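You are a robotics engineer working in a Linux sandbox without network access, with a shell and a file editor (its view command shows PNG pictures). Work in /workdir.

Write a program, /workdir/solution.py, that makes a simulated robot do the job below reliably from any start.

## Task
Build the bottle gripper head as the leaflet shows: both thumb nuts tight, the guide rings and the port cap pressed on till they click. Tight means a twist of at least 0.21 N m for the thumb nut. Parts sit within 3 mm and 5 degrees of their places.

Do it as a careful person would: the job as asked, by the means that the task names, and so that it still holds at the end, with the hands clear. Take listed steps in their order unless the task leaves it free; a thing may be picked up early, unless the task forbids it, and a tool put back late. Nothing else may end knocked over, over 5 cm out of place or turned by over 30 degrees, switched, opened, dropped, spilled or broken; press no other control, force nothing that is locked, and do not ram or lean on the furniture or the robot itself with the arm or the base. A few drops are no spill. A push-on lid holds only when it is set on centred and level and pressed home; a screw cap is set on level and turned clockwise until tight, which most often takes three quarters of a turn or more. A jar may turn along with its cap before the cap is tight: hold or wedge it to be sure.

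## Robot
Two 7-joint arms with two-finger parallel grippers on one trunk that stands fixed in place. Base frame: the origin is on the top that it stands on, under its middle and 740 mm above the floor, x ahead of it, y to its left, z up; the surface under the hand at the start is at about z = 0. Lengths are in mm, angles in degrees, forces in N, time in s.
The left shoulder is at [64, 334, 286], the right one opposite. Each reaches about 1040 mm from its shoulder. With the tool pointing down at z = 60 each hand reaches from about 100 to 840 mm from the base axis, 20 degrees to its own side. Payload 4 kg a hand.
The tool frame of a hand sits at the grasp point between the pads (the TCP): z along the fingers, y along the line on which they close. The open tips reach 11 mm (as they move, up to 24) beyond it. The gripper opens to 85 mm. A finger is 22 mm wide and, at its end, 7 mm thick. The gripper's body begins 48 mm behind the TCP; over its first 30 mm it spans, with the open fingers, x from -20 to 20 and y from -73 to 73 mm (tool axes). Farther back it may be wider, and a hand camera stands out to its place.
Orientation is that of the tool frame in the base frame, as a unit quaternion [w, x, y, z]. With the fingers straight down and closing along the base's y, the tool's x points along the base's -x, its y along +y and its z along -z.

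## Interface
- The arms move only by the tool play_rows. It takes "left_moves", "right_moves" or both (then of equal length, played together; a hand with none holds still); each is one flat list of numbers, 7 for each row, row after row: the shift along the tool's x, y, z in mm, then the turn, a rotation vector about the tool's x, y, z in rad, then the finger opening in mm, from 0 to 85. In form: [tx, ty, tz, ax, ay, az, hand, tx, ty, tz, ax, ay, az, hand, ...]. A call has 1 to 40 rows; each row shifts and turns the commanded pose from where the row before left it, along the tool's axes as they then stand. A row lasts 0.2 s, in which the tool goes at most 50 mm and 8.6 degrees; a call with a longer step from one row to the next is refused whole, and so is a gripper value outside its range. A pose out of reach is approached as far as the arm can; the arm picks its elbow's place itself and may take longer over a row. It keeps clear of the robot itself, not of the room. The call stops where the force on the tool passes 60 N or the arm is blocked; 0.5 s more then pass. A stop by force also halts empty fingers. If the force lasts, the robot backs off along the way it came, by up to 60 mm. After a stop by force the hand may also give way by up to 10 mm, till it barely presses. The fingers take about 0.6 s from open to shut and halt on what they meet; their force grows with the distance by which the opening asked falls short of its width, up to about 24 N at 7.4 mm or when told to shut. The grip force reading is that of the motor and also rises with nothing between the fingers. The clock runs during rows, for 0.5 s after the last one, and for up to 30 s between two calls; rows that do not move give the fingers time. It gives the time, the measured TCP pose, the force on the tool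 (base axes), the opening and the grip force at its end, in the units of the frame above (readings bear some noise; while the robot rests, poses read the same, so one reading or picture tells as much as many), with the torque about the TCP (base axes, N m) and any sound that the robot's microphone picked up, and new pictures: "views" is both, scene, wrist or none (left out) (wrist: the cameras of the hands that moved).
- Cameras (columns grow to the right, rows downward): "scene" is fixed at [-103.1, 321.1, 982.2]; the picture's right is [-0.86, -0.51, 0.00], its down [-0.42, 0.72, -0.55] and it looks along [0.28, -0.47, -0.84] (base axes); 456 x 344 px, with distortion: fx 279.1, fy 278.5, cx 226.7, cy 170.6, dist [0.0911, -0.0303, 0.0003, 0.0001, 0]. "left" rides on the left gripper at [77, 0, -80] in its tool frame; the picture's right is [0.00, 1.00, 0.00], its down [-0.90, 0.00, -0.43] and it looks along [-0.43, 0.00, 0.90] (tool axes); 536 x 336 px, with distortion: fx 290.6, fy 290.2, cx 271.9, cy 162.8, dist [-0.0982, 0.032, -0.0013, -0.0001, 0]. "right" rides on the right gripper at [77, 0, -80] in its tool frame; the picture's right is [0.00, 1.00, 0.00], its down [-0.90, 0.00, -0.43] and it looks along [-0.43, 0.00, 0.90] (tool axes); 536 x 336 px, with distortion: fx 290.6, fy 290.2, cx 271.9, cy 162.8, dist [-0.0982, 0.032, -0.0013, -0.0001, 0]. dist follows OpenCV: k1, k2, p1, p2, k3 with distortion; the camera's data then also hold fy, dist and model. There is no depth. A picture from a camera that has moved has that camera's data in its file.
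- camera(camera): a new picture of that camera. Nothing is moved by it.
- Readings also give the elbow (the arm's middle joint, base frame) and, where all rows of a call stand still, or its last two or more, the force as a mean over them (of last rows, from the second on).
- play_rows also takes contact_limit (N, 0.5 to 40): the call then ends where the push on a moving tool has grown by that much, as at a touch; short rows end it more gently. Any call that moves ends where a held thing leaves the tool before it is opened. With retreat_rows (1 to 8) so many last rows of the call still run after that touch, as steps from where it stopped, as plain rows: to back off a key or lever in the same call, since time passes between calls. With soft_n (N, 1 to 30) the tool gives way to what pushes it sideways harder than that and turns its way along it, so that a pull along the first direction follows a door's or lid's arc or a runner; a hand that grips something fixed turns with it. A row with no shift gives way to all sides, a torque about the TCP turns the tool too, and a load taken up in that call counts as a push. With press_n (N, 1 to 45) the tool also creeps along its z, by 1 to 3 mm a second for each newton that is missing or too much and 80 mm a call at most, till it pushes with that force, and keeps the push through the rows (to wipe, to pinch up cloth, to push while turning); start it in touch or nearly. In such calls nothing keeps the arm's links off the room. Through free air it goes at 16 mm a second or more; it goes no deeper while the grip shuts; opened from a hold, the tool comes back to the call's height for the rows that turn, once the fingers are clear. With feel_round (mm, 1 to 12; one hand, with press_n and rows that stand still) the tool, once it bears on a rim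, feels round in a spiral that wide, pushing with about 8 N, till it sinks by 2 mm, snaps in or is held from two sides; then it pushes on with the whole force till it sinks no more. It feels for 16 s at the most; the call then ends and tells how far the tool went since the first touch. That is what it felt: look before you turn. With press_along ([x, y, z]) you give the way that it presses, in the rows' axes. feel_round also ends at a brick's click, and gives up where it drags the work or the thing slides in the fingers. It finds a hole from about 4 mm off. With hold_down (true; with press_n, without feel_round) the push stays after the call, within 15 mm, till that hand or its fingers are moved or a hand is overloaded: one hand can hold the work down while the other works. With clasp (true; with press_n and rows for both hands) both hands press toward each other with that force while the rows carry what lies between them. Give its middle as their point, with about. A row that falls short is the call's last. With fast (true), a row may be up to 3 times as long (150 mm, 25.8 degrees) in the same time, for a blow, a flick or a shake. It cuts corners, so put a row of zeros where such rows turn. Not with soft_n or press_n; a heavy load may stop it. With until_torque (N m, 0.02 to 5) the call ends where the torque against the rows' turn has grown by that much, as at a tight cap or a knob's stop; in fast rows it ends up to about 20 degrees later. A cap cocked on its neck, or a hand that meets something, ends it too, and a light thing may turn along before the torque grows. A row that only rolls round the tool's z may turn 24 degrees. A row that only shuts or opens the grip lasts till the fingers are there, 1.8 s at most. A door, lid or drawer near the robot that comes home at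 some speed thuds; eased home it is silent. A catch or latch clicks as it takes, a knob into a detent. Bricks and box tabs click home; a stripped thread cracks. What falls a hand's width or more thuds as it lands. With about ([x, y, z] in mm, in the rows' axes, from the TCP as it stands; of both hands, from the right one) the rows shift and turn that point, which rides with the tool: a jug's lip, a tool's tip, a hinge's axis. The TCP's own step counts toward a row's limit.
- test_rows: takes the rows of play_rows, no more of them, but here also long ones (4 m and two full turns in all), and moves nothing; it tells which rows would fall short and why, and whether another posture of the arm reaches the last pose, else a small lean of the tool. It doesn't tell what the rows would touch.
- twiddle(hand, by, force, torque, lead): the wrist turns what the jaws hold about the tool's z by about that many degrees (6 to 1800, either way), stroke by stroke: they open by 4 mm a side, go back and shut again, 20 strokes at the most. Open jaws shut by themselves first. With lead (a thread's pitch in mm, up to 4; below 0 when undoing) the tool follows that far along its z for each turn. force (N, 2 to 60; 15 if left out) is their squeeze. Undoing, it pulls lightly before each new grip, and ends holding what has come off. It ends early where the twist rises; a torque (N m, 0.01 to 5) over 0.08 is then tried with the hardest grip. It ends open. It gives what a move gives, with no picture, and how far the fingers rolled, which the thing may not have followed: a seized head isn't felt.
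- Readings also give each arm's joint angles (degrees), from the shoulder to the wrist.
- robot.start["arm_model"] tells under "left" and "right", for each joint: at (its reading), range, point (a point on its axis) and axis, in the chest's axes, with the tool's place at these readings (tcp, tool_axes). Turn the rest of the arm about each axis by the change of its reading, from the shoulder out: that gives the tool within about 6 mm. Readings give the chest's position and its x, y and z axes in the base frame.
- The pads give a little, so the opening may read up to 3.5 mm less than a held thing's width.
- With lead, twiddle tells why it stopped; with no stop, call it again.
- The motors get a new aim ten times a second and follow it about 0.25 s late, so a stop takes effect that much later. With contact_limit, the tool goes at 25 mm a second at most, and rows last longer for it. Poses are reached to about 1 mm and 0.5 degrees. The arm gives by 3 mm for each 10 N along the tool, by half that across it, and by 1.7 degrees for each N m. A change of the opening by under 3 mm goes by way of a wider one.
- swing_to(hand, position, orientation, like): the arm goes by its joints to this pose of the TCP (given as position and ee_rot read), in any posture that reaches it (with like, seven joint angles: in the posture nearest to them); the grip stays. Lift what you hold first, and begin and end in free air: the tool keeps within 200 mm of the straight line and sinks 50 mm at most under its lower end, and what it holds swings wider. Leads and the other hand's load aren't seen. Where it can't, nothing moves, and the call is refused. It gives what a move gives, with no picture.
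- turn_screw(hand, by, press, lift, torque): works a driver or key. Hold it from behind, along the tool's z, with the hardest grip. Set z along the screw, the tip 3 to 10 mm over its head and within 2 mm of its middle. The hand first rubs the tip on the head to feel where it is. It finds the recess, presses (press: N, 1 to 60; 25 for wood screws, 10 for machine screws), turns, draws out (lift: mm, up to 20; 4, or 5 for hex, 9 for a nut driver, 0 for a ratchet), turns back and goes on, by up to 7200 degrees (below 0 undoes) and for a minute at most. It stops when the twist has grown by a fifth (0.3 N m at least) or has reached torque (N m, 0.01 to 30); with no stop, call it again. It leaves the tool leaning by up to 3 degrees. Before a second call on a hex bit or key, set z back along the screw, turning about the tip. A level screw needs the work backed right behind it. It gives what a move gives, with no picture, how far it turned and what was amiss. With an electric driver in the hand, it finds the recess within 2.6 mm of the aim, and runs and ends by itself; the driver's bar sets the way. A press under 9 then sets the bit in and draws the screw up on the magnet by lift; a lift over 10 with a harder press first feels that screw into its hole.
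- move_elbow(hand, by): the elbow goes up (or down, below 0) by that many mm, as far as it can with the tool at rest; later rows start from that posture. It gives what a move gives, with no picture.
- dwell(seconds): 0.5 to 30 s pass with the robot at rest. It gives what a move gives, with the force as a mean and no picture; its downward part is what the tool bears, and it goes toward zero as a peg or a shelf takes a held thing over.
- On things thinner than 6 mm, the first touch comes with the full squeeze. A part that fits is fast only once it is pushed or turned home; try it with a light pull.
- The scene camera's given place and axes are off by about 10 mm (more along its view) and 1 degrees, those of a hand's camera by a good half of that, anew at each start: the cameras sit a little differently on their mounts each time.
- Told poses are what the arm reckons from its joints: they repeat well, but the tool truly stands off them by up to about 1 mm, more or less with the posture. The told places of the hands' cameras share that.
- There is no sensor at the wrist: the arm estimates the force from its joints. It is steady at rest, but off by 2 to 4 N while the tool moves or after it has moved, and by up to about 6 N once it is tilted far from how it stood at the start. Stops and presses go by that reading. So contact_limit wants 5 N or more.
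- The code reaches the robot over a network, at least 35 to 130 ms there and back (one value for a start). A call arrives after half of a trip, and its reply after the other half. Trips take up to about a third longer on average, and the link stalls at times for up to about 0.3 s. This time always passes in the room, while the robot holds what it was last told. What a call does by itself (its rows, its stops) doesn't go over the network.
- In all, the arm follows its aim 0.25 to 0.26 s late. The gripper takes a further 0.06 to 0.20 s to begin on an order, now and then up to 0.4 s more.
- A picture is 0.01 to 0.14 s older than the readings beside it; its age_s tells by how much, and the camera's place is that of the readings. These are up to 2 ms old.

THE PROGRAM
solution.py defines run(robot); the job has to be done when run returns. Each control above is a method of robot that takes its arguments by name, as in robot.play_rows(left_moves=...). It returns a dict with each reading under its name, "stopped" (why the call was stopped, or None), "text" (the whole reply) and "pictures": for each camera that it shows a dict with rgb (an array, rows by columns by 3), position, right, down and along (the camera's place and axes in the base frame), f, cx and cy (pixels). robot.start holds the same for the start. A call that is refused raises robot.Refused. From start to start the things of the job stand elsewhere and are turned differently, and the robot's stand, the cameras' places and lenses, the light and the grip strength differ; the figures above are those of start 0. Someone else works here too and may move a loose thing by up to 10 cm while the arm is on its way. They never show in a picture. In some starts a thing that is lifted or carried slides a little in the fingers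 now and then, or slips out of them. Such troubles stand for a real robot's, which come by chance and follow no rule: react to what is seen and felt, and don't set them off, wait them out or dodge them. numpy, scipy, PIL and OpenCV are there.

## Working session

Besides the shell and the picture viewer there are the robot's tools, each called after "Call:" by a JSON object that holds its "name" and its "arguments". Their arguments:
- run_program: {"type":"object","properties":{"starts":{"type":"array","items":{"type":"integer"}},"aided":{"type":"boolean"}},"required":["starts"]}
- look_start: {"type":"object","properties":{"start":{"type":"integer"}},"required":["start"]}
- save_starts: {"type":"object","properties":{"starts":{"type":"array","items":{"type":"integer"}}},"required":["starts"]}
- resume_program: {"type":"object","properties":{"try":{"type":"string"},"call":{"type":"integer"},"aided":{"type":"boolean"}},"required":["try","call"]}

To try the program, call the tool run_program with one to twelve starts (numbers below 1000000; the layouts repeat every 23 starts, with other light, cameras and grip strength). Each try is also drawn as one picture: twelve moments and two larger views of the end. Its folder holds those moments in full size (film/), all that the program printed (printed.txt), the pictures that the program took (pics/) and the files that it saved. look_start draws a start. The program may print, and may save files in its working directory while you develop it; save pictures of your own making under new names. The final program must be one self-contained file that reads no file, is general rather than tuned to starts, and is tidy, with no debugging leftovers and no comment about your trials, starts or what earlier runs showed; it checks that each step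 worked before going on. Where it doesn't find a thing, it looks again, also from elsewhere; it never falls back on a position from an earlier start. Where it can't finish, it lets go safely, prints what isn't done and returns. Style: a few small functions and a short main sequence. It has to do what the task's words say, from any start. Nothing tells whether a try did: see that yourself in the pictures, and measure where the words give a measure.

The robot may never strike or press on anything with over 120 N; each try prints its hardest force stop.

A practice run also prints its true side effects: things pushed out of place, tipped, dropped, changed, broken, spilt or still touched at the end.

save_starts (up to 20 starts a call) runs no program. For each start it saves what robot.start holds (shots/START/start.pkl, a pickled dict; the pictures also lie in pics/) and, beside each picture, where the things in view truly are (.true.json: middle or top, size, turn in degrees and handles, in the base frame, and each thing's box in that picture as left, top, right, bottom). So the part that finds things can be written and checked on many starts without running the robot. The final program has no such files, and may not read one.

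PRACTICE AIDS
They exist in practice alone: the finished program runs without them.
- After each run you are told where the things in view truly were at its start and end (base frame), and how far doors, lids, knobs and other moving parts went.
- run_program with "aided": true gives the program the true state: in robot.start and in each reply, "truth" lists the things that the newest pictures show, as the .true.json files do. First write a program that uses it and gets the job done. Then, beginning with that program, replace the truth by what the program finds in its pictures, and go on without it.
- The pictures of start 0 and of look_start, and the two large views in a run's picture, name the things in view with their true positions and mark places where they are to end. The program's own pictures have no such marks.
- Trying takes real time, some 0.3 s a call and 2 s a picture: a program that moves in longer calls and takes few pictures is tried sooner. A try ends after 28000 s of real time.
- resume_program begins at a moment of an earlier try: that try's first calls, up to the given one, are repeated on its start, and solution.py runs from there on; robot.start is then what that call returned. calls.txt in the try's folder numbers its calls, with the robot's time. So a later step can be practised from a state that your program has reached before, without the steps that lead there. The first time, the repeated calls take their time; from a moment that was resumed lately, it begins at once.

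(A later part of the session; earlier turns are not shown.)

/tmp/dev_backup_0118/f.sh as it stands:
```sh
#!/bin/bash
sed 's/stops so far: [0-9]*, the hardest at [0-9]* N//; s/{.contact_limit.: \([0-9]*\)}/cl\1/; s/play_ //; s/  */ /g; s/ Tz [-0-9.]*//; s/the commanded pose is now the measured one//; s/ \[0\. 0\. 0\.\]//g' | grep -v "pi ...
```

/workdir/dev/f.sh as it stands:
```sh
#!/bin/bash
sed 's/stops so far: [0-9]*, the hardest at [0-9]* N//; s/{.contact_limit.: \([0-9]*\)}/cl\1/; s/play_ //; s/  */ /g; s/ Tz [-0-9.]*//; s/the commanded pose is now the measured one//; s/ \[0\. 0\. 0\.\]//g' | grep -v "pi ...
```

Call:
{"name": "run_program", "arguments": {"starts": [5,8,9,12,15,19,20,21,22,23,25,30], "aided": true}}

```text
start 5: the program ran to its end; ended at 1051 s after 501 calls; force stops 0; side effects: none; picture: runs/031_start5/film.png
truly, at the start (base frame, mm): buffer ring middle [214.0, 464.0, 4.0], turned -81.0 degrees; gripper bell middle [-5.0, 426.0, 35.0], turned -56.0 degrees; rubber liner middle [323.0, -119.0, 26.0], turned 161.0 degrees; buffer ring middle [302.0, 603.0, 4.0], turned -7.0 degrees; gripper bell middle [380.0, 592.0, 35.0], turned -172.0 degrees; rubber liner middle [56.0, -193.0, 26.0], turned 42.0 degrees; buffer ring middle [188.0, 597.0, 4.0], turned 41.0 degrees; gripper bell middle [290.0, 769.0, 35.0], turned -156.0 degrees; rubber liner middle [216.0, -86.0, 26.0], turned -28.0 degrees; clamp plate middle [340.0, 380.0, 17.0], turned -90.0 degrees; guide ring middle [353.0, 99.0, 10.0], turned 8.0 degrees; guide ring middle [263.0, -238.0, 10.0], turned -170.0 degrees; guide ring middle [41.0, 183.0, 10.0], turned -49.0 degrees; thumb nut middle [297.0, 1.0, 14.0], turned 160.0 degrees; thumb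 nut middle [45.0, -106.0, 14.0], turned 38.0 degrees; port cap middle [251.0, -151.0, 12.0], turned -16.0 degrees
truly, at the end (base frame, mm): gripper bell middle [214.0, 167.0, 88.0], turned 154.0 degrees; rubber liner middle [216.0, 332.0, 97.0], turned -169.0 degrees; buffer ring middle [215.0, 332.0, 49.0], turned 5.0 degrees; gripper bell middle [215.0, 250.0, 88.0], turned 148.0 degrees; rubber liner middle [214.0, 167.0, 97.0], turned -19.0 degrees; buffer ring middle [215.0, 250.0, 49.0], turned -79.0 degrees; gripper bell middle [215.0, 332.0, 88.0], turned -174.0 degrees; rubber liner middle [214.0, 250.0, 97.0], turned 41.0 degrees; clamp plate middle [215.0, 251.0, 62.0], turned -90.0 degrees; guide ring middle [215.0, 250.0, 125.0], turned 8.0 degrees; guide ring middle [215.0, 332.0, 125.0], turned -140.0 degrees; guide ring middle [214.0, 167.0, 125.0], turned -88.0 degrees; thumb nut middle [215.0, 397.0, 79.0], turned 171.0 degrees; thumb nut middle [215.0, 103.0, 79.0], turned -7.0 degrees; port cap middle [153.0, 250.0, 47.0], turned -126.0 degrees
Trouble: a gripper bell is no longer where it was seen.
sim 1051 s, real 1689 s, cpu 80 s, calls 501

start 8: the program ran to its end; ended at 1141 s after 421 calls; force stops 0; side effects: none; picture: runs/031_start8/film.png
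truly, at the start (base frame, mm): gripper bell middle [272.0, -273.0, 35.0], turned -72.0 degrees; rubber liner middle [594.0, 135.0, 26.0], turned -46.0 degrees; buffer ring middle [115.0, -62.0, 4.0], turned 66.0 degrees; rubber liner middle [872.0, 53.0, 26.0], turned -174.0 degrees; buffer ring middle [82.0, 42.0, 4.0], turned 13.0 degrees; gripper bell middle [-119.0, 11.0, 35.0], turned 94.0 degrees; rubber liner middle [662.0, 13.0, 26.0], turned -61.0 degrees; clamp plate middle [255.0, 85.0, 17.0], turned -9.0 degrees; guide ring middle [441.0, -284.0, 10.0], turned -144.0 degrees; guide ring middle [731.0, 110.0, 10.0], turned -82.0 degrees; guide ring middle [824.0, -24.0, 10.0], turned 115.0 degrees; thumb nut middle [678.0, -134.0, 14.0], turned 166.0 degrees; thumb nut middle [381.0, -188.0, 14.0], turned 99.0 degrees; port cap middle [718.0, -42.0, 12.0], turned 165.0 degrees; leaflet middle [344.0, 290.0, 133.0], turned 0.0 degrees
truly, at the end (base frame, mm): buffer ring middle [483.0, -36.0, 49.0], turned -5.0 degrees; gripper bell middle [318.0, -35.0, 88.0], turned -61.0 degrees; rubber liner middle [594.0, 135.0, 26.0], turned -46.0 degrees; gripper bell middle [400.0, -35.0, 88.0], turned -175.0 degrees; rubber liner middle [872.0, 53.0, 26.0], turned -174.0 degrees; gripper bell middle [176.0, 78.0, 42.0], turned 120.0 degrees; rubber liner middle [662.0, 13.0, 26.0], turned -61.0 degrees; clamp plate middle [479.0, -360.0, 3.0], turned 0.0 degrees; guide ring middle [441.0, -284.0, 10.0], turned -144.0 degrees; guide ring middle [731.0, 110.0, 10.0], turned -82.0 degrees; guide ring middle [824.0, -24.0, 10.0], turned 115.0 degrees; thumb nut middle [678.0, -134.0, 14.0], turned 166.0 degrees; thumb nut middle [381.0, -188.0, 14.0], turned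 99.0 degrees; port cap middle [718.0, -42.0, 12.0], turned 165.0 degrees
Trouble: the right arm fell short of its way.
Trouble: there is no room to grip a gripper bell.
Trouble: the right arm fell short of its way.
Trouble: a gripper bell slipped out of the fingers.
Trouble: a gripper bell is no longer where it was seen.
Trouble: a gripper bell is no longer where it was seen.
Stopped: no gripper bell was found within reach. Not done: gripper bell, clamp plate, thumb nut, thumb nut, rubber liner, rubber liner, rubber liner, guide ring, guide ring, guide ring, port cap
sim 1140 s, real 1737 s, cpu 309 s, calls 421

start 9: the program ran to its end; ended at 1076 s after 514 calls; force stops 0; side effects: none; picture: runs/031_start9/film.png
truly, at the start (base frame, mm): buffer ring middle [155.0, 134.0, 4.0], turned 0.0 degrees; gripper bell middle [355.0, 654.0, 35.0], turned -23.0 degrees; rubber liner middle [379.0, -50.0, 26.0], turned 30.0 degrees; gripper bell middle [113.0, 686.0, 35.0], turned -3.0 degrees; rubber liner middle [304.0, -157.0, 26.0], turned -5.0 degrees; buffer ring middle [272.0, 475.0, 4.0], turned -115.0 degrees; gripper bell middle [167.0, 455.0, 35.0], turned 67.0 degrees; rubber liner middle [425.0, -256.0, 26.0], turned 43.0 degrees; clamp plate middle [374.0, 347.0, 17.0], turned -90.0 degrees; guide ring middle [200.0, 245.0, 10.0], turned 114.0 degrees; guide ring middle [44.0, -144.0, 10.0], turned 36.0 degrees; thumb nut middle [441.0, 58.0, 14.0], turned 151.0 degrees; thumb nut middle [269.0, -59.0, 14.0], turned -152.0 degrees; port cap middle [312.0, 192.0, 12.0], turned 160.0 degrees; leaflet middle [585.0, 189.0, 133.0], turned -92.0 degrees; dust mask middle [580.0, 720.0, 32.0], turned -96.0 degrees
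truly, at the end (base frame, mm): gripper bell middle [265.0, 200.0, 88.0], turned -34.0 degrees; rubber liner middle [264.0, 281.0, 97.0], turned 26.0 degrees; gripper bell middle [265.0, 282.0, 88.0], turned -43.0 degrees; rubber liner middle [264.0, 117.0, 97.0], turned -4.0 degrees; gripper bell middle [265.0, 117.0, 88.0], turned -23.0 degrees; rubber liner middle [265.0, 200.0, 97.0], turned 90.0 degrees; clamp plate middle [264.0, 199.0, 62.0], turned -90.0 degrees; guide ring middle [265.0, 117.0, 125.0], turned 115.0 degrees; guide ring middle [265.0, 282.0, 125.0], turned 65.0 degrees; guide ring middle [265.0, 200.0, 125.0], turned 36.0 degrees; thumb nut middle [265.0, 347.0, 79.0], turned -171.0 degrees; thumb nut middle [265.0, 53.0, 79.0], turned -114.0 degrees; port cap middle [203.0, 200.0, 47.0], turned -20.0 degrees
Trouble: the fingers did not get a buffer ring.
sim 1076 s, real 1825 s, cpu 154 s, calls 514

start 12: the program ran to its end; ended at 994 s after 464 calls; force stops 0; side effects: none; picture: runs/031_start12/film.png
truly, at the start (base frame, mm): buffer ring middle [296.0, 214.0, 4.0], turned 27.0 degrees; rubber liner middle [9.0, -450.0, 26.0], turned -84.0 degrees; buffer ring middle [146.0, 35.0, 4.0], turned -13.0 degrees; gripper bell middle [184.0, 301.0, 35.0], turned 88.0 degrees; rubber liner middle [52.0, -234.0, 26.0], turned 156.0 degrees; buffer ring middle [432.0, 271.0, 4.0], turned -123.0 degrees; gripper bell middle [167.0, 410.0, 35.0], turned 65.0 degrees; rubber liner middle [450.0, -431.0, 26.0], turned -8.0 degrees; clamp plate middle [429.0, 1.0, 12.0], turned -94.0 degrees; guide ring middle [177.0, -431.0, 10.0], turned 124.0 degrees; guide ring middle [377.0, -351.0, 10.0], turned 21.0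 degrees; guide ring middle [309.0, -469.0, 10.0], turned -9.0 degrees; thumb nut middle [435.0, -261.0, 14.0], turned -81.0 degrees; thumb nut middle [511.0, -432.0, 14.0], turned -150.0 degrees; port cap middle [172.0, -291.0, 12.0], turned -159.0 degrees; leaflet middle [592.0, -31.0, 133.0], turned -92.0 degrees
truly, at the end (base frame, mm): gripper bell middle [265.0, -100.0, 88.0], turned -31.0 degrees; rubber liner middle [264.0, -18.0, 97.0], turned 25.0 degrees; gripper bell middle [265.0, -18.0, 88.0], turned 88.0 degrees; rubber liner middle [265.0, -183.0, 97.0], turned 156.0 degrees; gripper bell middle [265.0, -183.0, 88.0], turned 5.0 degrees; rubber liner middle [266.0, -100.0, 97.0], turned 50.0 degrees; clamp plate middle [264.0, -100.0, 62.0], turned -90.0 degrees; guide ring middle [265.0, -183.0, 125.0], turned -166.0 degrees; guide ring middle [265.0, -100.0, 125.0], turned 22.0 degrees; guide ring middle [265.0, -18.0, 125.0], turned 51.0 degrees; thumb nut middle [265.0, 47.0, 79.0], turned -104.0 degrees; thumb nut middle [265.0, -247.0, 79.0], turned -102.0 degrees; port cap middle [203.0, -100.0, 47.0], turned 61.0 degrees
sim 994 s, real 1566 s, cpu 74 s, calls 464

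start 15: the program ran to its end; ended at 1564 s after 688 calls; force stops 0; side effects: none; picture: runs/031_start15/film.png
truly, at the start (base frame, mm): buffer ring middle [413.0, 226.0, 4.0], turned 171.0 degrees; gripper bell middle [109.0, -91.0, 35.0], turned -55.0 degrees; rubber liner middle [452.0, -589.0, 26.0], turned 19.0 degrees; buffer ring middle [309.0, 36.0, 4.0], turned 12.0 degrees; gripper bell middle [262.0, 116.0, 35.0], turned -165.0 degrees; rubber liner middle [213.0, -455.0, 26.0], turned 37.0 degrees; buffer ring middle [56.0, 229.0, 4.0], turned -135.0 degrees; gripper bell middle [113.0, 91.0, 35.0], turned -2.0 degrees; rubber liner middle [420.0, -414.0, 26.0], turned -97.0 degrees; clamp plate middle [371.0, -117.0, 16.0], turned -97.0 degrees; guide ring middle [226.0, -534.0, 10.0], turned -174.0 degrees; guide ring middle [292.0, -445.0, 10.0], turned 167.0 degrees; thumb nut middle [399.0, -355.0, 14.0], turned -31.0 degrees; thumb nut middle [171.0, -280.0, 14.0], turned 168.0 degrees; port cap middle [189.0, -386.0, 12.0], turned 41.0 degrees; leaflet middle [579.0, -200.0, 133.0], turned -90.0 degrees
truly, at the end (base frame, mm): gripper bell middle [265.0, -200.0, 88.0], turned -146.0 degrees; rubber liner middle [265.0, -117.0, 97.0], turned 91.0 degrees; gripper bell middle [265.0, -117.0, 88.0], turned -165.0 degrees; rubber liner middle [266.0, -282.0, 97.0], turned 64.0 degrees; gripper bell middle [265.0, -282.0, 88.0], turned -2.0 degrees; rubber liner middle [265.0, -200.0, 97.0], turned -92.0 degrees; clamp plate middle [264.0, -200.0, 62.0], turned -90.0 degrees; guide ring middle [256.0, -555.0, 28.0], turned 87.0 degrees; guide ring middle [265.0, -117.0, 125.0], turned -6.0 degrees; guide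 ring middle [265.0, -200.0, 125.0], turned -163.0 degrees; thumb nut middle [265.0, -53.0, 79.0], turned -52.0 degrees; thumb nut middle [265.0, -347.0, 79.0], turned 156.0 degrees; port cap middle [189.0, -386.0, 12.0], turned 41.0 degrees
Trouble: a gripper bell slipped out of the fingers.
Trouble: a gripper bell slipped out of the fingers.
Trouble: a thumb nut slipped out of the fingers.
Trouble: a guide ring slipped out of the fingers.
Stopped: no guide ring was found within reach. Not done: guide ring, port cap
sim 1564 s, real 2443 s, cpu 151 s, calls 688

start 19: the program ran to its end; ended at 1027 s after 489 calls; force stops 0; side effects: none; picture: runs/031_start19/film.png
truly, at the start (base frame, mm): buffer ring middle [326.0, 360.0, 4.0], turned -42.0 degrees; gripper bell middle [139.0, 412.0, 35.0], turned 42.0 degrees; rubber liner middle [387.0, -65.0, 26.0], turned -17.0 degrees; buffer ring middle [240.0, 588.0, 4.0], turned 1.0 degrees; gripper bell middle [273.0, 470.0, 35.0], turned -121.0 degrees; rubber liner middle [271.0, -82.0, 26.0], turned 86.0 degrees; buffer ring middle [471.0, 473.0, 4.0], turned 91.0 degrees; gripper bell middle [363.0, 652.0, 35.0], turned -22.0 degrees; rubber liner middle [187.0, -165.0, 26.0], turned -10.0 degrees; clamp plate middle [390.0, 330.0, 17.0], turned -90.0 degrees; guide ring middle [103.0, 57.0, 10.0], turned -37.0 degrees; guide ring middle [285.0, -191.0, 10.0], turned -34.0 degrees; guide ring middle [105.0, -218.0, 10.0], turned 134.0 degrees; thumb nut middle [305.0, -3.0, 14.0], turned -45.0 degrees; thumb nut middle [185.0, 154.0, 14.0], turned 105.0 degrees; port cap middle [393.0, 4.0, 12.0], turned -72.0 degrees
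truly, at the end (base frame, mm): gripper bell middle [265.0, 117.0, 88.0], turned -18.0 degrees; rubber liner middle [265.0, 200.0, 97.0], turned 14.0 degrees; gripper bell middle [265.0, 282.0, 88.0], turned -152.0 degrees; rubber liner middle [265.0, 282.0, 97.0], turned 88.0 degrees; gripper bell middle [265.0, 199.0, 88.0], turned -32.0 degrees; rubber liner middle [264.0, 117.0, 97.0], turned -8.0 degrees; clamp plate middle [265.0, 199.0, 62.0], turned -90.0 degrees; guide ring middle [265.0, 282.0, 125.0], turned -17.0 degrees; guide ring middle [265.0, 199.0, 125.0], turned -34.0 degrees; guide ring middle [265.0, 117.0, 125.0], turned 64.0 degrees; thumb nut middle [265.0, 347.0, 79.0], turned 48.0 degrees; thumb nut middle [265.0, 53.0, 79.0], turned 110.0 degrees; port cap middle [203.0, 200.0, 47.0], turned -63.0 degrees
sim 1027 s, real 1642 s, cpu 63 s, calls 489

start 20: the program ran to its end; ended at 1041 s after 483 calls; force stops 0; side effects: none; picture: runs/031_start20/film.png
truly, at the start (base frame, mm): buffer ring middle [175.0, 596.0, 4.0], turned 43.0 degrees; gripper bell middle [68.0, 466.0, 35.0], turned -126.0 degrees; rubber liner middle [167.0, -328.0, 26.0], turned -45.0 degrees; buffer ring middle [279.0, 264.0, 4.0], turned 63.0 degrees; gripper bell middle [170.0, 315.0, 35.0], turned -102.0 degrees; rubber liner middle [347.0, -77.0, 26.0], turned 111.0 degrees; buffer ring middle [414.0, 381.0, 4.0], turned -7.0 degrees; gripper bell middle [306.0, 448.0, 35.0], turned 105.0 degrees; rubber liner middle [250.0, -234.0, 26.0], turned 70.0 degrees; clamp plate middle [359.0, 135.0, 14.0], turned -89.0 degrees; guide ring middle [380.0, -206.0, 10.0], turned -116.0 degrees; guide ring middle [130.0, -97.0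, 10.0], turned 57.0 degrees; guide ring middle [374.0, -462.0, 10.0], turned -127.0 degrees; thumb nut middle [47.0, -185.0, 14.0], turned 65.0 degrees; thumb nut middle [87.0, 41.0, 14.0], turned 148.0 degrees; port cap middle [315.0, -147.0, 12.0], turned -101.0 degrees
truly, at the end (base frame, mm): gripper bell middle [215.0, -32.0, 88.0], turned 96.0 degrees; rubber liner middle [214.0, -32.0, 97.0], turned -55.0 degrees; gripper bell middle [215.0, 132.0, 88.0], turned -72.0 degrees; rubber liner middle [215.0, 133.0, 97.0], turned 110.0 degrees; gripper bell middle [215.0, 50.0, 88.0], turned 86.0 degrees; rubber liner middle [215.0, 50.0, 97.0], turned 68.0 degrees; clamp plate middle [215.0, 49.0, 62.0], turned -90.0 degrees; guide ring middle [215.0, 50.0, 125.0], turned -116.0 degrees; guide ring middle [215.0, 132.0, 125.0], turned 47.0 degrees; guide ring middle [215.0, -32.0, 125.0], turned -16.0 degrees; thumb nut middle [215.0, -97.0, 79.0], turned -58.0 degrees; thumb nut middle [215.0, 197.0, 79.0], turned 154.0 degrees; port cap middle [153.0, 50.0, 47.0], turned -121.0 degrees
Trouble: the fingers did not get a buffer ring.
sim 1040 s, real 1641 s, cpu 66 s, calls 483

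start 21: the program ran to its end; ended at 1029 s after 507 calls; force stops 0; side effects: none; picture: runs/031_start21/film.png
truly, at the start (base frame, mm): buffer ring middle [176.0, 356.0, 4.0], turned -22.0 degrees; gripper bell middle [186.0, 443.0, 35.0], turned -85.0 degrees; rubber liner middle [379.0, -204.0, 26.0], turned -145.0 degrees; buffer ring middle [180.0, 647.0, 4.0], turned 169.0 degrees; gripper bell middle [389.0, 666.0, 35.0], turned 106.0 degrees; rubber liner middle [176.0, 148.0, 26.0], turned -172.0 degrees; buffer ring middle [383.0, 526.0, 4.0], turned -131.0 degrees; gripper bell middle [281.0, 568.0, 35.0], turned -112.0 degrees; rubber liner middle [211.0, -3.0, 26.0], turned 70.0 degrees; clamp plate middle [390.0, 330.0, 17.0], turned -90.0 degrees; guide ring middle [336.0, -10.0, 10.0], turned -63.0 degrees; guide ring middle [392.0, -125.0, 10.0], turned -27.0 degrees; guide ring middle [124.0, -154.0, 10.0], turned -29.0 degrees; thumb nut middle [415.0, 54.0, 14.0], turned -130.0 degrees; thumb nut middle [304.0, -89.0, 14.0], turned 138.0 degrees; port cap middle [308.0, -233.0, 12.0], turned 57.0 degrees
truly, at the end (base frame, mm): gripper bell middle [265.0, 118.0, 88.0], turned -164.0 degrees; rubber liner middle [264.0, 199.0, 97.0], turned -106.0 degrees; gripper bell middle [264.0, 200.0, 88.0], turned 16.0 degrees; rubber liner middle [266.0, 118.0, 97.0], turned -141.0 degrees; gripper bell middle [265.0, 282.0, 88.0], turned -132.0 degrees; rubber liner middle [265.0, 282.0, 97.0], turned 70.0 degrees; clamp plate middle [265.0, 200.0, 62.0], turned -90.0 degrees; guide ring middle [265.0, 282.0, 125.0], turned -63.0 degrees; guide ring middle [264.0, 200.0, 125.0], turned -27.0 degrees; guide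 ring middle [265.0, 118.0, 125.0], turned -29.0 degrees; thumb nut middle [265.0, 347.0, 79.0], turned -110.0 degrees; thumb nut middle [265.0, 53.0, 79.0], turned 163.0 degrees; port cap middle [203.0, 200.0, 47.0], turned -151.0 degrees
Trouble: the fingers did not get a rubber liner.
sim 1029 s, real 1675 s, cpu 58 s, calls 507

start 22: the program ran to its end; ended at 1232 s after 601 calls; force stops 0; side effects: none; picture: runs/031_start22/film.png
truly, at the start (base frame, mm): buffer ring middle [314.0, 387.0, 4.0], turned -7.0 degrees; gripper bell middle [58.0, -110.0, 35.0], turned 6.0 degrees; rubber liner middle [120.0, -527.0, 26.0], turned 151.0 degrees; buffer ring middle [284.0, 75.0, 4.0], turned -103.0 degrees; gripper bell middle [107.0, 221.0, 35.0], turned -80.0 degrees; buffer ring middle [182.0, 352.0, 4.0], turned -156.0 degrees; gripper bell middle [64.0, 96.0, 35.0], turned -75.0 degrees; rubber liner middle [-13.0, -169.0, 26.0], turned -115.0 degrees; clamp plate middle [292.0, 53.0, 17.0], turned -92.0 degrees; guide ring middle [-65.0, -356.0, 10.0], turned -114.0 degrees; guide ring middle [342.0, -412.0, 10.0], turned -164.0 degrees; guide ring middle [266.0, -519.0, 10.0], turned 81.0 degrees; thumb nut middle [303.0, -306.0, 14.0], turned -87.0 degrees; thumb nut middle [224.0, -306.0, 14.0], turned -133.0 degrees; port cap middle [252.0, -153.0, 12.0], turned -3.0 degrees; leaflet middle [485.0, -48.0, 133.0], turned -84.0 degrees
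truly, at the end (base frame, mm): gripper bell middle [165.0, -100.0, 88.0], turned 7.0 degrees; rubber liner middle [165.0, -17.0, 97.0], turned -87.0 degrees; gripper bell middle [165.0, -183.0, 88.0], turned -1.0 degrees; rubber liner middle [166.0, -183.0, 97.0], turned -105.0 degrees; gripper bell middle [165.0, -17.0, 88.0], turned -75.0 degrees; rubber liner middle [165.0, -99.0, 97.0], turned -121.0 degrees; clamp plate middle [165.0, -100.0, 62.0], turned -90.0 degrees; guide ring middle [165.0, -183.0, 125.0], turned 75.0 degrees; guide ring middle [165.0, -100.0, 125.0], turned -134.0 degrees; guide ring middle [165.0, -17.0, 125.0], turned 151.0 degrees; thumb nut middle [165.0, 47.0, 79.0], turned -158.0 degrees; thumb nut middle [165.0, -247.0, 79.0], turned -87.0 degrees; port cap middle [103.0, -100.0, 47.0], turned 0.0 degrees
Trouble: a guide ring slipped out of the fingers.
sim 1232 s, real 1930 s, cpu 76 s, calls 601

start 23: the program ran to its end; ended at 1124 s after 523 calls; force stops 0; side effects: none; picture: runs/031_start23/film.png
truly, at the start (base frame, mm): buffer ring middle [173.0, -122.0, 4.0], turned -61.0 degrees; gripper bell middle [343.0, 217.0, 35.0], turned 120.0 degrees; rubber liner middle [321.0, -248.0, 26.0], turned -112.0 degrees; buffer ring middle [313.0, 92.0, 4.0], turned 6.0 degrees; gripper bell middle [65.0, 225.0, 35.0], turned 95.0 degrees; rubber liner middle [291.0, -495.0, 26.0], turned -10.0 degrees; buffer ring middle [231.0, 23.0, 4.0], turned -177.0 degrees; gripper bell middle [138.0, -18.0, 35.0], turned 40.0 degrees; rubber liner middle [219.0, -454.0, 26.0], turned 164.0 degrees; clamp plate middle [396.0, -27.0, 15.0], turned -90.0 degrees; guide ring middle [267.0, -574.0, 10.0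], turned 57.0 degrees; guide ring middle [334.0, -398.0, 10.0], turned 3.0 degrees; guide ring middle [28.0, -511.0, 10.0], turned 109.0 degrees; thumb nut middle [104.0, -238.0, 14.0], turned 46.0 degrees; thumb nut middle [298.0, -648.0, 14.0], turned 166.0 degrees; port cap middle [310.0, -168.0, 12.0], turned 45.0 degrees
truly, at the end (base frame, mm): gripper bell middle [265.0, -117.0, 88.0], turned 120.0 degrees; rubber liner middle [265.0, -200.0, 97.0], turned -121.0 degrees; gripper bell middle [265.0, -282.0, 88.0], turned -165.0 degrees; rubber liner middle [265.0, -117.0, 97.0], turned 42.0 degrees; gripper bell middle [265.0, -200.0, 88.0], turned 41.0 degrees; rubber liner middle [266.0, -282.0, 97.0], turned 179.0 degrees; clamp plate middle [265.0, -200.0, 62.0], turned -90.0 degrees; guide ring middle [265.0, -200.0, 125.0], turned 87.0 degrees; guide ring middle [265.0, -117.0, 125.0], turned 53.0 degrees; guide ring middle [265.0, -282.0, 125.0], turned -171.0 degrees; thumb nut middle [265.0, -347.0, 79.0], turned -64.0 degrees; thumb nut middle [265.0, -53.0, 79.0], turned -53.0 degrees; port cap middle [203.0, -200.0, 47.0], turned -144.0 degrees
Trouble: the fingers did not get a buffer ring.
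sim 1124 s, real 1769 s, cpu 82 s, calls 523

start 25: the program ran to its end; ended at 1218 s after 527 calls; force stops 0; side effects: none; picture: runs/031_start25/film.png
truly, at the start (base frame, mm): buffer ring middle [216.0, 30.0, 4.0], turned 50.0 degrees; gripper bell middle [42.0, -97.0, 35.0], turned -102.0 degrees; rubber liner middle [180.0, -772.0, 26.0], turned -39.0 degrees; gripper bell middle [130.0, 53.0, 35.0], turned -70.0 degrees; rubber liner middle [197.0, -382.0, 26.0], turned -91.0 degrees; buffer ring middle [150.0, -104.0, 4.0], turned -27.0 degrees; gripper bell middle [389.0, 44.0, 35.0], turned 84.0 degrees; rubber liner middle [351.0, -672.0, 26.0], turned -35.0 degrees; clamp plate middle [350.0, -179.0, 11.0], turned -100.0 degrees; guide ring middle [15.0, -659.0, 10.0], turned -3.0 degrees; guide ring middle [119.0, -692.0, 10.0], turned 170.0 degrees; thumb nut middle [381.0, -381.0, 14.0], turned -10.0 degrees; thumb nut middle [118.0, -495.0, 14.0], turned -122.0 degrees; port cap middle [428.0, -512.0, 12.0], turned -141.0 degrees; leaflet middle [538.0, -212.0, 133.0], turned -88.0 degrees; safety goggles middle [580.0, -850.0, 37.0], turned -75.0 degrees
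truly, at the end (base frame, mm): gripper bell middle [265.0, -383.0, 88.0], turned 178.0 degrees; rubber liner middle [264.0, -301.0, 97.0], turned 62.0 degrees; gripper bell middle [265.0, -218.0, 88.0], turned -71.0 degrees; rubber liner middle [266.0, -383.0, 97.0], turned -140.0 degrees; gripper bell middle [265.0, -301.0, 88.0], turned 83.0 degrees; rubber liner middle [265.0, -218.0, 97.0], turned -25.0 degrees; clamp plate middle [266.0, -301.0, 62.0], turned -90.0 degrees; guide ring middle [265.0, -383.0, 125.0], turned 143.0 degrees; guide ring middle [265.0, -218.0, 125.0], turned 97.0 degrees; guide ring middle [265.0, -301.0, 125.0], turned -101.0 degrees; thumb nut middle [265.0, -153.0, 79.0], turned 69.0 degrees; thumb nut middle [265.0, -447.0, 79.0], turned -128.0 degrees; port cap middle [203.0, -300.0, 47.0], turned -65.0 degrees; miniature bottle middle [220.0, 837.0, 69.0], turned -90.0 degrees; miniature bottle middle [220.0, 913.0, 69.0], turned -90.0 degrees
Trouble: the fingers did not get a port cap.
sim 1218 s, real 1981 s, cpu 210 s, calls 527

start 30: the program ran to its end; ended at 1013 s after 477 calls; force stops 0; side effects: none; picture: runs/031_start30/film.png
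truly, at the start (base frame, mm): buffer ring middle [569.0, 132.0, 4.0], turned 122.0 degrees; gripper bell middle [294.0, 138.0, 35.0], turned -6.0 degrees; rubber liner middle [412.0, 150.0, 26.0], turned -58.0 degrees; buffer ring middle [722.0, 15.0, 4.0], turned 44.0 degrees; gripper bell middle [608.0, 274.0, 35.0], turned -87.0 degrees; rubber liner middle [222.0, 191.0, 26.0], turned 96.0 degrees; buffer ring middle [883.0, 22.0, 4.0], turned -140.0 degrees; gripper bell middle [757.0, 99.0, 35.0], turned 96.0 degrees; clamp plate middle [443.0, -102.0, 15.0], turned 179.0 degrees; guide ring middle [190.0, 83.0, 10.0], turned 13.0 degrees; guide ring middle [306.0, 268.0, 10.0], turned 18.0 degrees; guide ring middle [123.0, 255.0, 10.0], turned -180.0 degrees; thumb nut middle [406.0, -10.0, 14.0], turned -1.0 degrees; thumb nut middle [178.0, -135.0, 14.0], turned 123.0 degrees; port cap middle [97.0, -129.0, 12.0], turned 4.0 degrees; leaflet middle [468.0, -297.0, 133.0], turned 179.0 degrees
truly, at the end (base frame, mm): gripper bell middle [399.0, 35.0, 88.0], turned -7.0 degrees; rubber liner middle [399.0, 34.0, 97.0], turned -58.0 degrees; gripper bell middle [482.0, 34.0, 88.0], turned -107.0 degrees; rubber liner middle [483.0, 35.0, 97.0], turned 98.0 degrees; gripper bell middle [317.0, 35.0, 88.0], turned 95.0 degrees; rubber liner middle [316.0, 35.0, 97.0], turned 167.0 degrees; clamp plate middle [399.0, 34.0, 62.0], turned 180.0 degrees; guide ring middle [482.0, 34.0, 125.0], turned 13.0 degrees; guide ring middle [399.0, 35.0, 125.0], turned 18.0 degrees; guide ring middle [317.0, 35.0, 125.0], turned -140.0 degrees; thumb nut middle [253.0, 35.0, 79.0], turned -44.0 degrees; thumb nut middle [547.0, 35.0, 79.0], turned 97.0 degrees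; port cap middle [400.0, 97.0, 47.0], turned -56.0 degrees
Trouble: the fingers did not get a guide ring.
sim 1013 s, real 1664 s, cpu 89 s, calls 477
```

```bash
cd /workdir; grep -n "MOUNT\|TROUBLE\|PICK\|SEARCH\|FIND\|search ->\|SHOWS\|shows ->" runs/031_start8/log.txt | dev/f.sh 200 | head -70
```

```text
38: 59.5 MOUNT (buffer ring, [ 0 0 45])
40: 59.5 PICK (<buffer ring [114.5 -61.8 0. ]>, right, <buffer ring [ 3.8 0. 25.6] [180. -7. 180.]>)
60: 114.8 SHOWS (buffer ring, [ 0 0 45])
63: 114.8 shows -> True cpu 0.1
64: 114.8 MOUNT (buffer ring, [-82.5 0. 45. ])
66: 114.8 PICK (<buffer ring [82.3 42.3 0. ]>, right, <buffer ring [ 5.9 0. 26. ] [180. -14. 180.]>)
86: 138.7 SHOWS (buffer ring, [-82.5 0. 45. ])
89: 138.7 shows -> True cpu 0.1
90: 138.7 MOUNT (buffer ring, [82.5 0. 45. ])
91: 138.7 FIND (buffer ring)
92: 138.7 SEARCH (buffer ring, ())
93: 138.7 search -> False cpu 0.0
95: 138.7 PICK (<clamp plate [254. 85.8 15.2] [170.9 0.2 0.1]>, right, <clamp plate [ 0. 0. 13.7] [180. 0. 180.]>)
110: 167.7 SEARCH (buffer ring, [[254. 85.8 15.2]
116: 173.1 search -> True cpu 0.2
118: 173.1 PICK (<buffer ring [211.1 89.6 0. ]>, right, <buffer ring [-3.8 0. 25.6] [180. 7. 180.]>)
138: 194.8 SHOWS (buffer ring, [82.5 0. 45. ])
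141: 194.8 shows -> True cpu 0.1
142: 194.8 MOUNT (gripper bell, [ 0 0 53])
144: 194.8 PICK (<gripper bell [-124.1 -169.1 0. ]>, right, <gripper bell [ 8.8 0. 65.1] [180. -7. 180.]>)
164: 221.9 SHOWS (gripper bell, [ 0 0 53])
167: 221.9 shows -> True cpu 0.1
168: 221.9 MOUNT (gripper bell, [-82.5 0. 53. ])
170: 221.9 PICK (<gripper bell [ 272.2 -273. 0. ]>, left, <gripper bell [ 0. 0. 64.5] [180. 0. 180.]>)
175: 234.7 TROUBLE in pick the right arm fell short of its way
176: 234.7 SHOWS (gripper bell, [-82.5 0. 53. ])
186: 243.5 shows -> False cpu 0.3
188: 243.5 PICK (<gripper bell [ 272.2 -273. 0. ]>, left, <gripper bell [ 0. 0. 64.5] [180. 0. 180.]>)
211: 279.6 SHOWS (gripper bell, [-82.5 0. 53. ])
214: 279.6 shows -> True cpu 0.1
215: 279.6 MOUNT (gripper bell, [82.5 0. 53. ])
216: 279.6 FIND (gripper bell)
217: 279.6 SEARCH (gripper bell, ([254. 85.8 15.2], [ -83.1 -480.4 0. ], [-146.5 -471.7 0. ]))
226: 298.8 search -> False cpu 3.6
227: 298.8 SEARCH (gripper bell, ([400 0 0], [ 400 -250 0], [150 0 0], [650 0 0], [400 250 0], [ 150 -250 0], [ 650 -250 0], [150 250 0]))
250: 356.2 search -> True cpu 8.7
252: 356.2 PICK (<gripper bell [-118.8 7.6 0. ]>, right, <gripper bell [15.7 0. 64.6] [180. -14. 180.]>)
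257: 392.0 TROUBLE in pick there is no room to grip a gripper bell
258: 392.0 SHOWS (gripper bell, [82.5 0. 53. ])
268: 405.6 shows -> True cpu 0.7
276: 413.3 PICK (<gripper bell [-118.8 11.7 0. ]>, left, <gripper bell [10.3 0. 68.1] [180. -22. 180.]>)
281: 455.5 TROUBLE in pick the right arm fell short of its way
282: 455.5 SHOWS (gripper bell, [82.5 0. 53. ])
292: 463.0 shows -> False cpu 0.3
294: 463.0 PICK (<gripper bell [-118.8 11.7 0. ]>, left, <gripper bell [10.3 0. 68.1] [180. -22. 180.]>)
308: 526.7 TROUBLE in insert a gripper bell slipped out of the fingers
309: 526.7 SHOWS (gripper bell, [82.5 0. 53. ])
319: 538.4 shows -> False cpu 0.3
320: 538.4 SEARCH (gripper bell, ([ 58.1 178.7 254. ], [ 58.1 178.7 254. ]))
329: 556.1 search -> False cpu 2.5
331: 556.1 PICK (<gripper bell [-307.4 -112.4 27.8] [-100. 86. 167.9]>, left, <gripper bell [35. 0. 57.5] [180. -45. 180.]>)
337: 576.7 TROUBLE in confirm a gripper bell is no longer where it was seen
338: 576.7 TROUBLE in pick a gripper bell is no longer where it was seen
339: 576.7 SHOWS (gripper bell, [82.5 0. 53. ])
350: 592.7 shows -> False cpu 1.4
351: 592.7 SEARCH (gripper bell, ([-307.4 -112.4 27.8], [-307.4 -112.4 27.8]))
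360: 615.9 search -> False cpu 3.8
361: 615.9 FIND (gripper bell)
362: 615.9 SEARCH (gripper bell, ([ 58.1 178.7 254. ], [-307.4 -112.4 27.8], [ -83.1 -480.4 0. ], [-142.3 -477.5 0. ]))
365: 626.2 search -> True cpu 2.0
367: 626.2 PICK (<gripper bell [-142. 200.1 25.9] [ 0. 86. -159.8]>, left, <gripper bell [34.8 0. 57.3] [180. -45. 180.]>)
384: 672.3 PICK (<gripper bell [160. 80. 0.]>, left, <gripper bell [15.7 0. 64.6] [180. -14. 180.]>)
389: 684.5 TROUBLE in confirm a gripper bell is no longer where it was seen
390: 684.5 TROUBLE in pick a gripper bell is no longer where it was seen
391: 684.5 SHOWS (gripper bell, [82.5 0. 53. ])
401: 693.8 shows -> False cpu 0.3
402: 693.8 SEARCH (gripper bell, ([160. 80. 0.], [160. 80. 0.]))
411: 709.2 search -> False cpu 2.7
412: 709.2 FIND (gripper bell)
413: 709.2 SEARCH (gripper bell, ([-307.4 -112.4 27.8], [160. 80. 0.]))
```

```bash
cd /workdir; grep -h "presence" runs/031_*/log.txt | awk '{print $3}' | sort -n | uniq -c | awk '{printf "%s×%s ", $2, $1}'; echo; grep -H "rub_down ->" runs/031_*/log.txt | awk '{printf "%s ", $5}'; echo; grep -n "TROUBLE\|SEARCH\|FIND\|search ->\|shows -> F" runs/031_start15/log.txt | dev/f.sh 200 | head -70
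```

```text
0.00×13 0.02×1 0.13×2 0.14×1 0.15×1 0.16×1 0.17×1 0.19×1 0.20×5 0.22×3 0.25×1 0.26×1 0.27×1 0.28×1 0.29×1 0.30×1 0.32×1 0.33×2 0.34×1 0.35×1 0.37×1 0.38×1 0.40×1 0.41×1 0.42×2 0.43×2 0.45×1 0.47×1 0.49×1 0.50×2 0.56×1 0.68×1 0.73×1 0.75×1 0.78×1 0.97×1 0.98×1 1.06×1 1.13×1 1.15×1 1.22×1 1.23×1 1.24×1 1.25×2 1.28×3 1.29×3 1.31×1 1.32×1 1.33×2 1.35×2 1.36×1 1.37×4 1.38×3 1.39×6 1.40×3 1.41×2 1.42×3 1.43×4 1.44×1 1.45×4 1.46×2 1.47×1 1.48×5 1.49×1 1.50×2 1.51×3 1.52×1 1.53×2 1.55×1 1.56×1 1.57×2 1.58×3 1.59×3 1.60×3 1.62×2 1.63×3 1.64×4 1.65×4 1.66×1 1.67×4 1.68×4 1.69×5 1.70×2 1.71×1 1.72×4 1.73×1 1.74×2 1.76×1 1.77×1 1.78×3 1.79×3 1.80×2 1.82×4 1.84×2 1.87×3 1.88×3 1.89×1 1.90×2 1.91×2 1.92×10 1.93×3 1.94×2 1.95×5 1.96×1 1.97×1 
-0.93 -1.43 -0.53 0.02 -0.98 -0.93 -1.08 -1.13 -0.98 -0.93 -0.83 -1.98 -0.93 -0.98 -0.93 -1.18 -1.63 -1.23 -0.74 -0.73 -8.43 -0.58 -0.33 
130: 204.4 TROUBLE in insert a gripper bell slipped out of the fingers
141: 214.7 shows -> False cpu 0.3
142: 214.7 SEARCH (gripper bell, ([ 266.9 -198.8 124.2], [ 266.9 -198.8 124.2]))
147: 221.0 search -> True cpu 3.9
160: 239.7 TROUBLE in insert a gripper bell slipped out of the fingers
171: 251.4 shows -> False cpu 0.5
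172: 251.4 SEARCH (gripper bell, ([ 265.3 -201. 120.7], [ 265.3 -201. 120.7]))
177: 260.3 search -> True cpu 2.4
414: 667.1 TROUBLE in pick a thumb nut slipped out of the fingers
426: 678.4 shows -> False cpu 0.3
427: 678.4 SEARCH (thumb nut, ([ 171.2 -280.1 70.9], [ 171.2 -280.1 70.9]))
436: 700.4 search -> True cpu 4.3
661:1077.2 TROUBLE in insert a guide ring slipped out of the fingers
672:1084.4 shows -> False cpu 0.2
673:1084.4 SEARCH (guide ring, ([ 307.9 -347.8 169.8], [ 307.9 -347.8 169.8]))
682:1099.6 search -> False cpu 0.6
735:1153.8 FIND (guide ring)
736:1153.8 SEARCH (guide ring, ([ 171.2 -280.1 70.9], [ 307.9 -347.8 169.8], [610. 883.2 0. ], [ 519.6 -742.8 0. ]))
750:1181.7 search -> False cpu 0.6
751:1181.7 SEARCH (guide ring, ([ 150 -250 0], [ 400 -250 0], [150 0 0], [400 0 0], [ 150 -500 0], [ 400 -500 0], [-100 -250 0], [ 650 -250 0]))
890:1559.1 search -> False cpu 16.1
891:1559.1 TROUBLE in find no guide ring was found within reach
```

```bash
cd /workdir; sed -n '170,176p;252,308p' runs/031_start8/log.txt | sed 's/stops so far: [0-9]*, the hardest at [0-9]* N//; s/play_ //; s/  */ /g; s/ Tz [-0-9.]*//' | cut -c1-260 | grep -v "picture v"
```

```text
 221.9 PICK (<gripper bell [ 272.2 -273. 0. ] [0. 0. 0.]>, left, <gripper bell [ 0. 0. 64.5] [180. 0. 180.]>)
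 226.7 #116 r 26 [ 325. -608.5 334.4] [152. 1.9 0.6] w 55.2 F [0.5 0.5 1.1] j3 -92 f0 right hand out of reach, approached as far as the arm can: row 18 (row 18: joint 1 at its end (1 is at the shoulder); short by 5.0 mm and 1.0 degrees)
 227.5 #117 r 8 [ 315.3 -611.2 338.7] [149.6 1.4 1. ] w 55.2 F [0.8 0.5 1.2] j3 -92 f0 right hand out of reach, approached as far as the arm can: row 1 (row 1: joint 1 at its end (1 is at the shoulder); short by 25.0 mm and 5.0 degrees)
 228.2 #118 r 1 [ 315.1 -611.4 339.6] [149.6 1.5 1.1] w 55.2 F [0.4 0.7 0.9] j3 -92 f0 
 234.7 #119 r swing 0 [ 314.7 -611.6 339.4] [149.5 1.3 0.9] w 55.2 F [0.4 0.2 2.5] j3 0 f0 
 234.7 TROUBLE in pick the right arm fell short of its way
 234.7 SHOWS (gripper bell, [-82.5 0. 53. ])
 356.2 PICK (<gripper bell [-118.8 7.6 0. ] [0. 0. 0.]>, right, <gripper bell [15.7 0. 64.6] [180. -14. 180.]>)
 388.6 #175 r 3 [-117.2 -96.7 212.4] [79.8 20.2 -0.1] w 53.9 F [-0.5 -1. 1.3] j3 -80 f0 
 392.0 #176 r 13 [-169.4 7. 138.3] [ 0.3 13.9 -0.3] w 53.9 F [0.3 0.3 1.3] j3 -102 f0 
 392.0 fit in confirm <gripper bell [-118.8 7.6 0. ] [0. 0. 0.]> moved [-0. 4. 0.] [0. 0. 0.] share 0.60
 392.0 TROUBLE in pick there is no room to grip a gripper bell
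 392.0 SHOWS (gripper bell, [82.5 0. 53. ])
 392.0 presence 0.00
 401.0 #179 r 38 [465.2 -30.4 356.9] [159.8 -9.9 -0.1] w 53.9 F [-0.3 1.4 1.3] j3 -81 f0 
 402.5 #180 r 3 [465.1 -30.4 356.9] [159.8 -9.9 -0.1] w 85.1 F [-0.4 1.4 0.9] j3 -81 f0 
 402.5 presence 0.50
 405.6 #182 r 11 [502.7 2.1 353.7] [-119.7 5.2 0.1] w 85.1 F [-1.5 0.9 1. ] j3 -106 f0 
 405.6 presence 0.97
 405.6 shows -> True cpu 0.7
 405.6 RUB_DOWN (gripper bell, [482.4 -34.6 123. ])
 407.6 #184 r 3 [502.6 2.1 354.2] [-119.8 5.1 0.1] w 25.5 F [-0.7 0.7 1.1] j3 -106 f0 
 409.2 #185 r 5 [482.9 -34.2 185.8] [-120.1 0.3 -0. ] w 25.5 F [-0.4 0.1 1.7] j3 -105 f0 
 412.2 #186 r 12 {'contact_limit': 6} [482.8 -33.9 139.1] [-120.2 -0.4 -0. ] w 25.5 F [-0.2 1.4 0.8] j3 -107 f0 
 413.3 #187 r 2 [482.1 -34.4 186.4] [-120.3 0.1 0.1] w 25.5 F [ 0.6 -1.2 1.3] j3 -105 f0 
 413.3 rub_down -> -8.43 cpu 0.1
 413.3 plan -> (<gripper bell [-118.8 11.7 0. ] [0. 0. 0.]>, left, <gripper bell [10.3 0. 68.1] [180. -22. 180.]>, None) cpu 42.7
 413.3 PICK (<gripper bell [-118.8 11.7 0. ] [0. 0. 0.]>, left, <gripper bell [10.3 0. 68.1] [180. -22. 180.]>)
 447.2 #188 r 27 [ 381.4 -606.8 318.2] [148.8 -0.1 -0. ] w 25.5 F [0.4 0.2 1.4] j3 -86 f0 right hand out of reach, approached as far as the arm can: row 17 (row 17: joint 1 at its end (1 is at the shoulder); short by 7.0 mm and 1.0 degrees)
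 448.0 #189 r 9 [ 365.8 -611.8 323.6] [146.4 -0.6 0.5] w 25.5 F [0.6 0.8 1.7] j3 -87 f0 right hand out of reach, approached as far as the arm can: row 1 (row 1: joint 1 at its end (1 is at the shoulder); short by 21.0 mm and 4.0 degrees)
 448.9 #190 r 1 [ 366.5 -611.3 340.9] [146.4 -0.5 0.6] w 25.5 F [-0.6 -0.1 0. ] j3 -92 f0 
 455.5 #191 r swing 0 [ 366.3 -610.7 340.8] [146.5 -0.7 0.5] w 25.5 F [-1.3 0. 0.2] j3 -1 f0 
 455.5 TROUBLE in pick the right arm fell short of its way
 455.5 SHOWS (gripper bell, [82.5 0. 53. ])
 455.5 presence 0.00
 459.2 #193 r 15 [408.7 -61.6 344.5] [-160.1 -24.8 0.2] w 25.5 F [-0.2 -1.3 0.1] j3 -33 f0 
 460.8 #194 r 3 [409. -61.6 344.4] [-160.1 -24.8 0.2] w 85.1 F [-0.3 -0.9 0.7] j3 -33 f0 
 460.8 presence 0.20
 463.0 #196 r 7 [504.4 2. 353.8] [-120. 4.7 -0.3] w 85.1 F [-0.6 0.5 -0.5] j3 -37 f0 
 463.0 presence 0.22
 463.0 shows -> False cpu 0.3
 463.0 plan -> (<gripper bell [-118.8 11.7 0. ] [0. 0. 0.]>, left, <gripper bell [10.3 0. 68.1] [180. -22. 180.]>, None) cpu 37.8
 463.0 PICK (<gripper bell [-118.8 11.7 0. ] [0. 0. 0.]>, left, <gripper bell [10.3 0. 68.1] [180. -22. 180.]>)
 499.4 #198 r 28 [ 61.7 -691. 400.4] [90.2 0.1 -0.2] w 85.1 F [0.8 0.8 0.8] j3 8 f0 
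 501.7 #199 l 3 [ 58.6 689.9 397.9] [-89.9 0.2 -0.3] w 53.9 F [-0.4 -0.4 0. ] j3 58 f0 
 510.6 #200 l 40 [-100. 151.3 322.6] [-12.3 0.2 0. ] w 53.9 F [ 1.4 -0.8 -0.3] j3 -48 f0 
 513.0 #201 l 7 [-132.4 17.1 136.8] [-19.8 21.9 -0.2] w 53.9 F [-0.2 0. 0.2] j3 -44 f0 
 513.0 fit in confirm <gripper bell [-118.8 11.7 0. ] [0. 0. 0.]> moved [-0.9 -0.9 0. ] [0. 0. 0.] share 0.50
 515.1 #203 l 1 {'contact_limit': 10} [-135.3 16.1 102.2] [-20. 22. 0.2] w 53.9 F [1.6 0.3 1.8] j3 -41 f0 
 517.1 #204 l 1 {'contact_limit': 8} [-134.3 16.2 66.3] [-20.3 22. -0. ] w 53.9 F [-1.5 0.3 1.8] j3 -39 f0 
 518.7 #205 l 3 [-134.1 16.2 66.9] [-20.3 22. -0. ] w 44.9 F [-0.4 -0.1 0.5] j3 -39 f24 
 521.2 #206 l 2 {'contact_limit': 15} [-182.2 32.3 69.8] [-19.8 22. -0.1] w 44.9 F [ 1.2 0.2 -0.1] j3 -40 f25 
 522.4 #207 l 3 [-181.1 33.2 140.3] [-19.8 21.9 -0.2] w 44.9 F [-0.1 0. -2.3] j3 -44 f25 
 522.4 INSERT (left, [82.5 0. 53. ])
 526.7 #208 l 40 [ 43.8 172. 320.8] [25.8 22.3 -0.2] w 0.0 F [ 0.1 0.1 -0.4] j3 -36 f19 STOP heard: thud | stopped in row 16 (left hand): the held thing left the tool; the commanded pose is now the measured one
 526.7 TROUBLE in insert a gripper bell slipped out of the fingers
```

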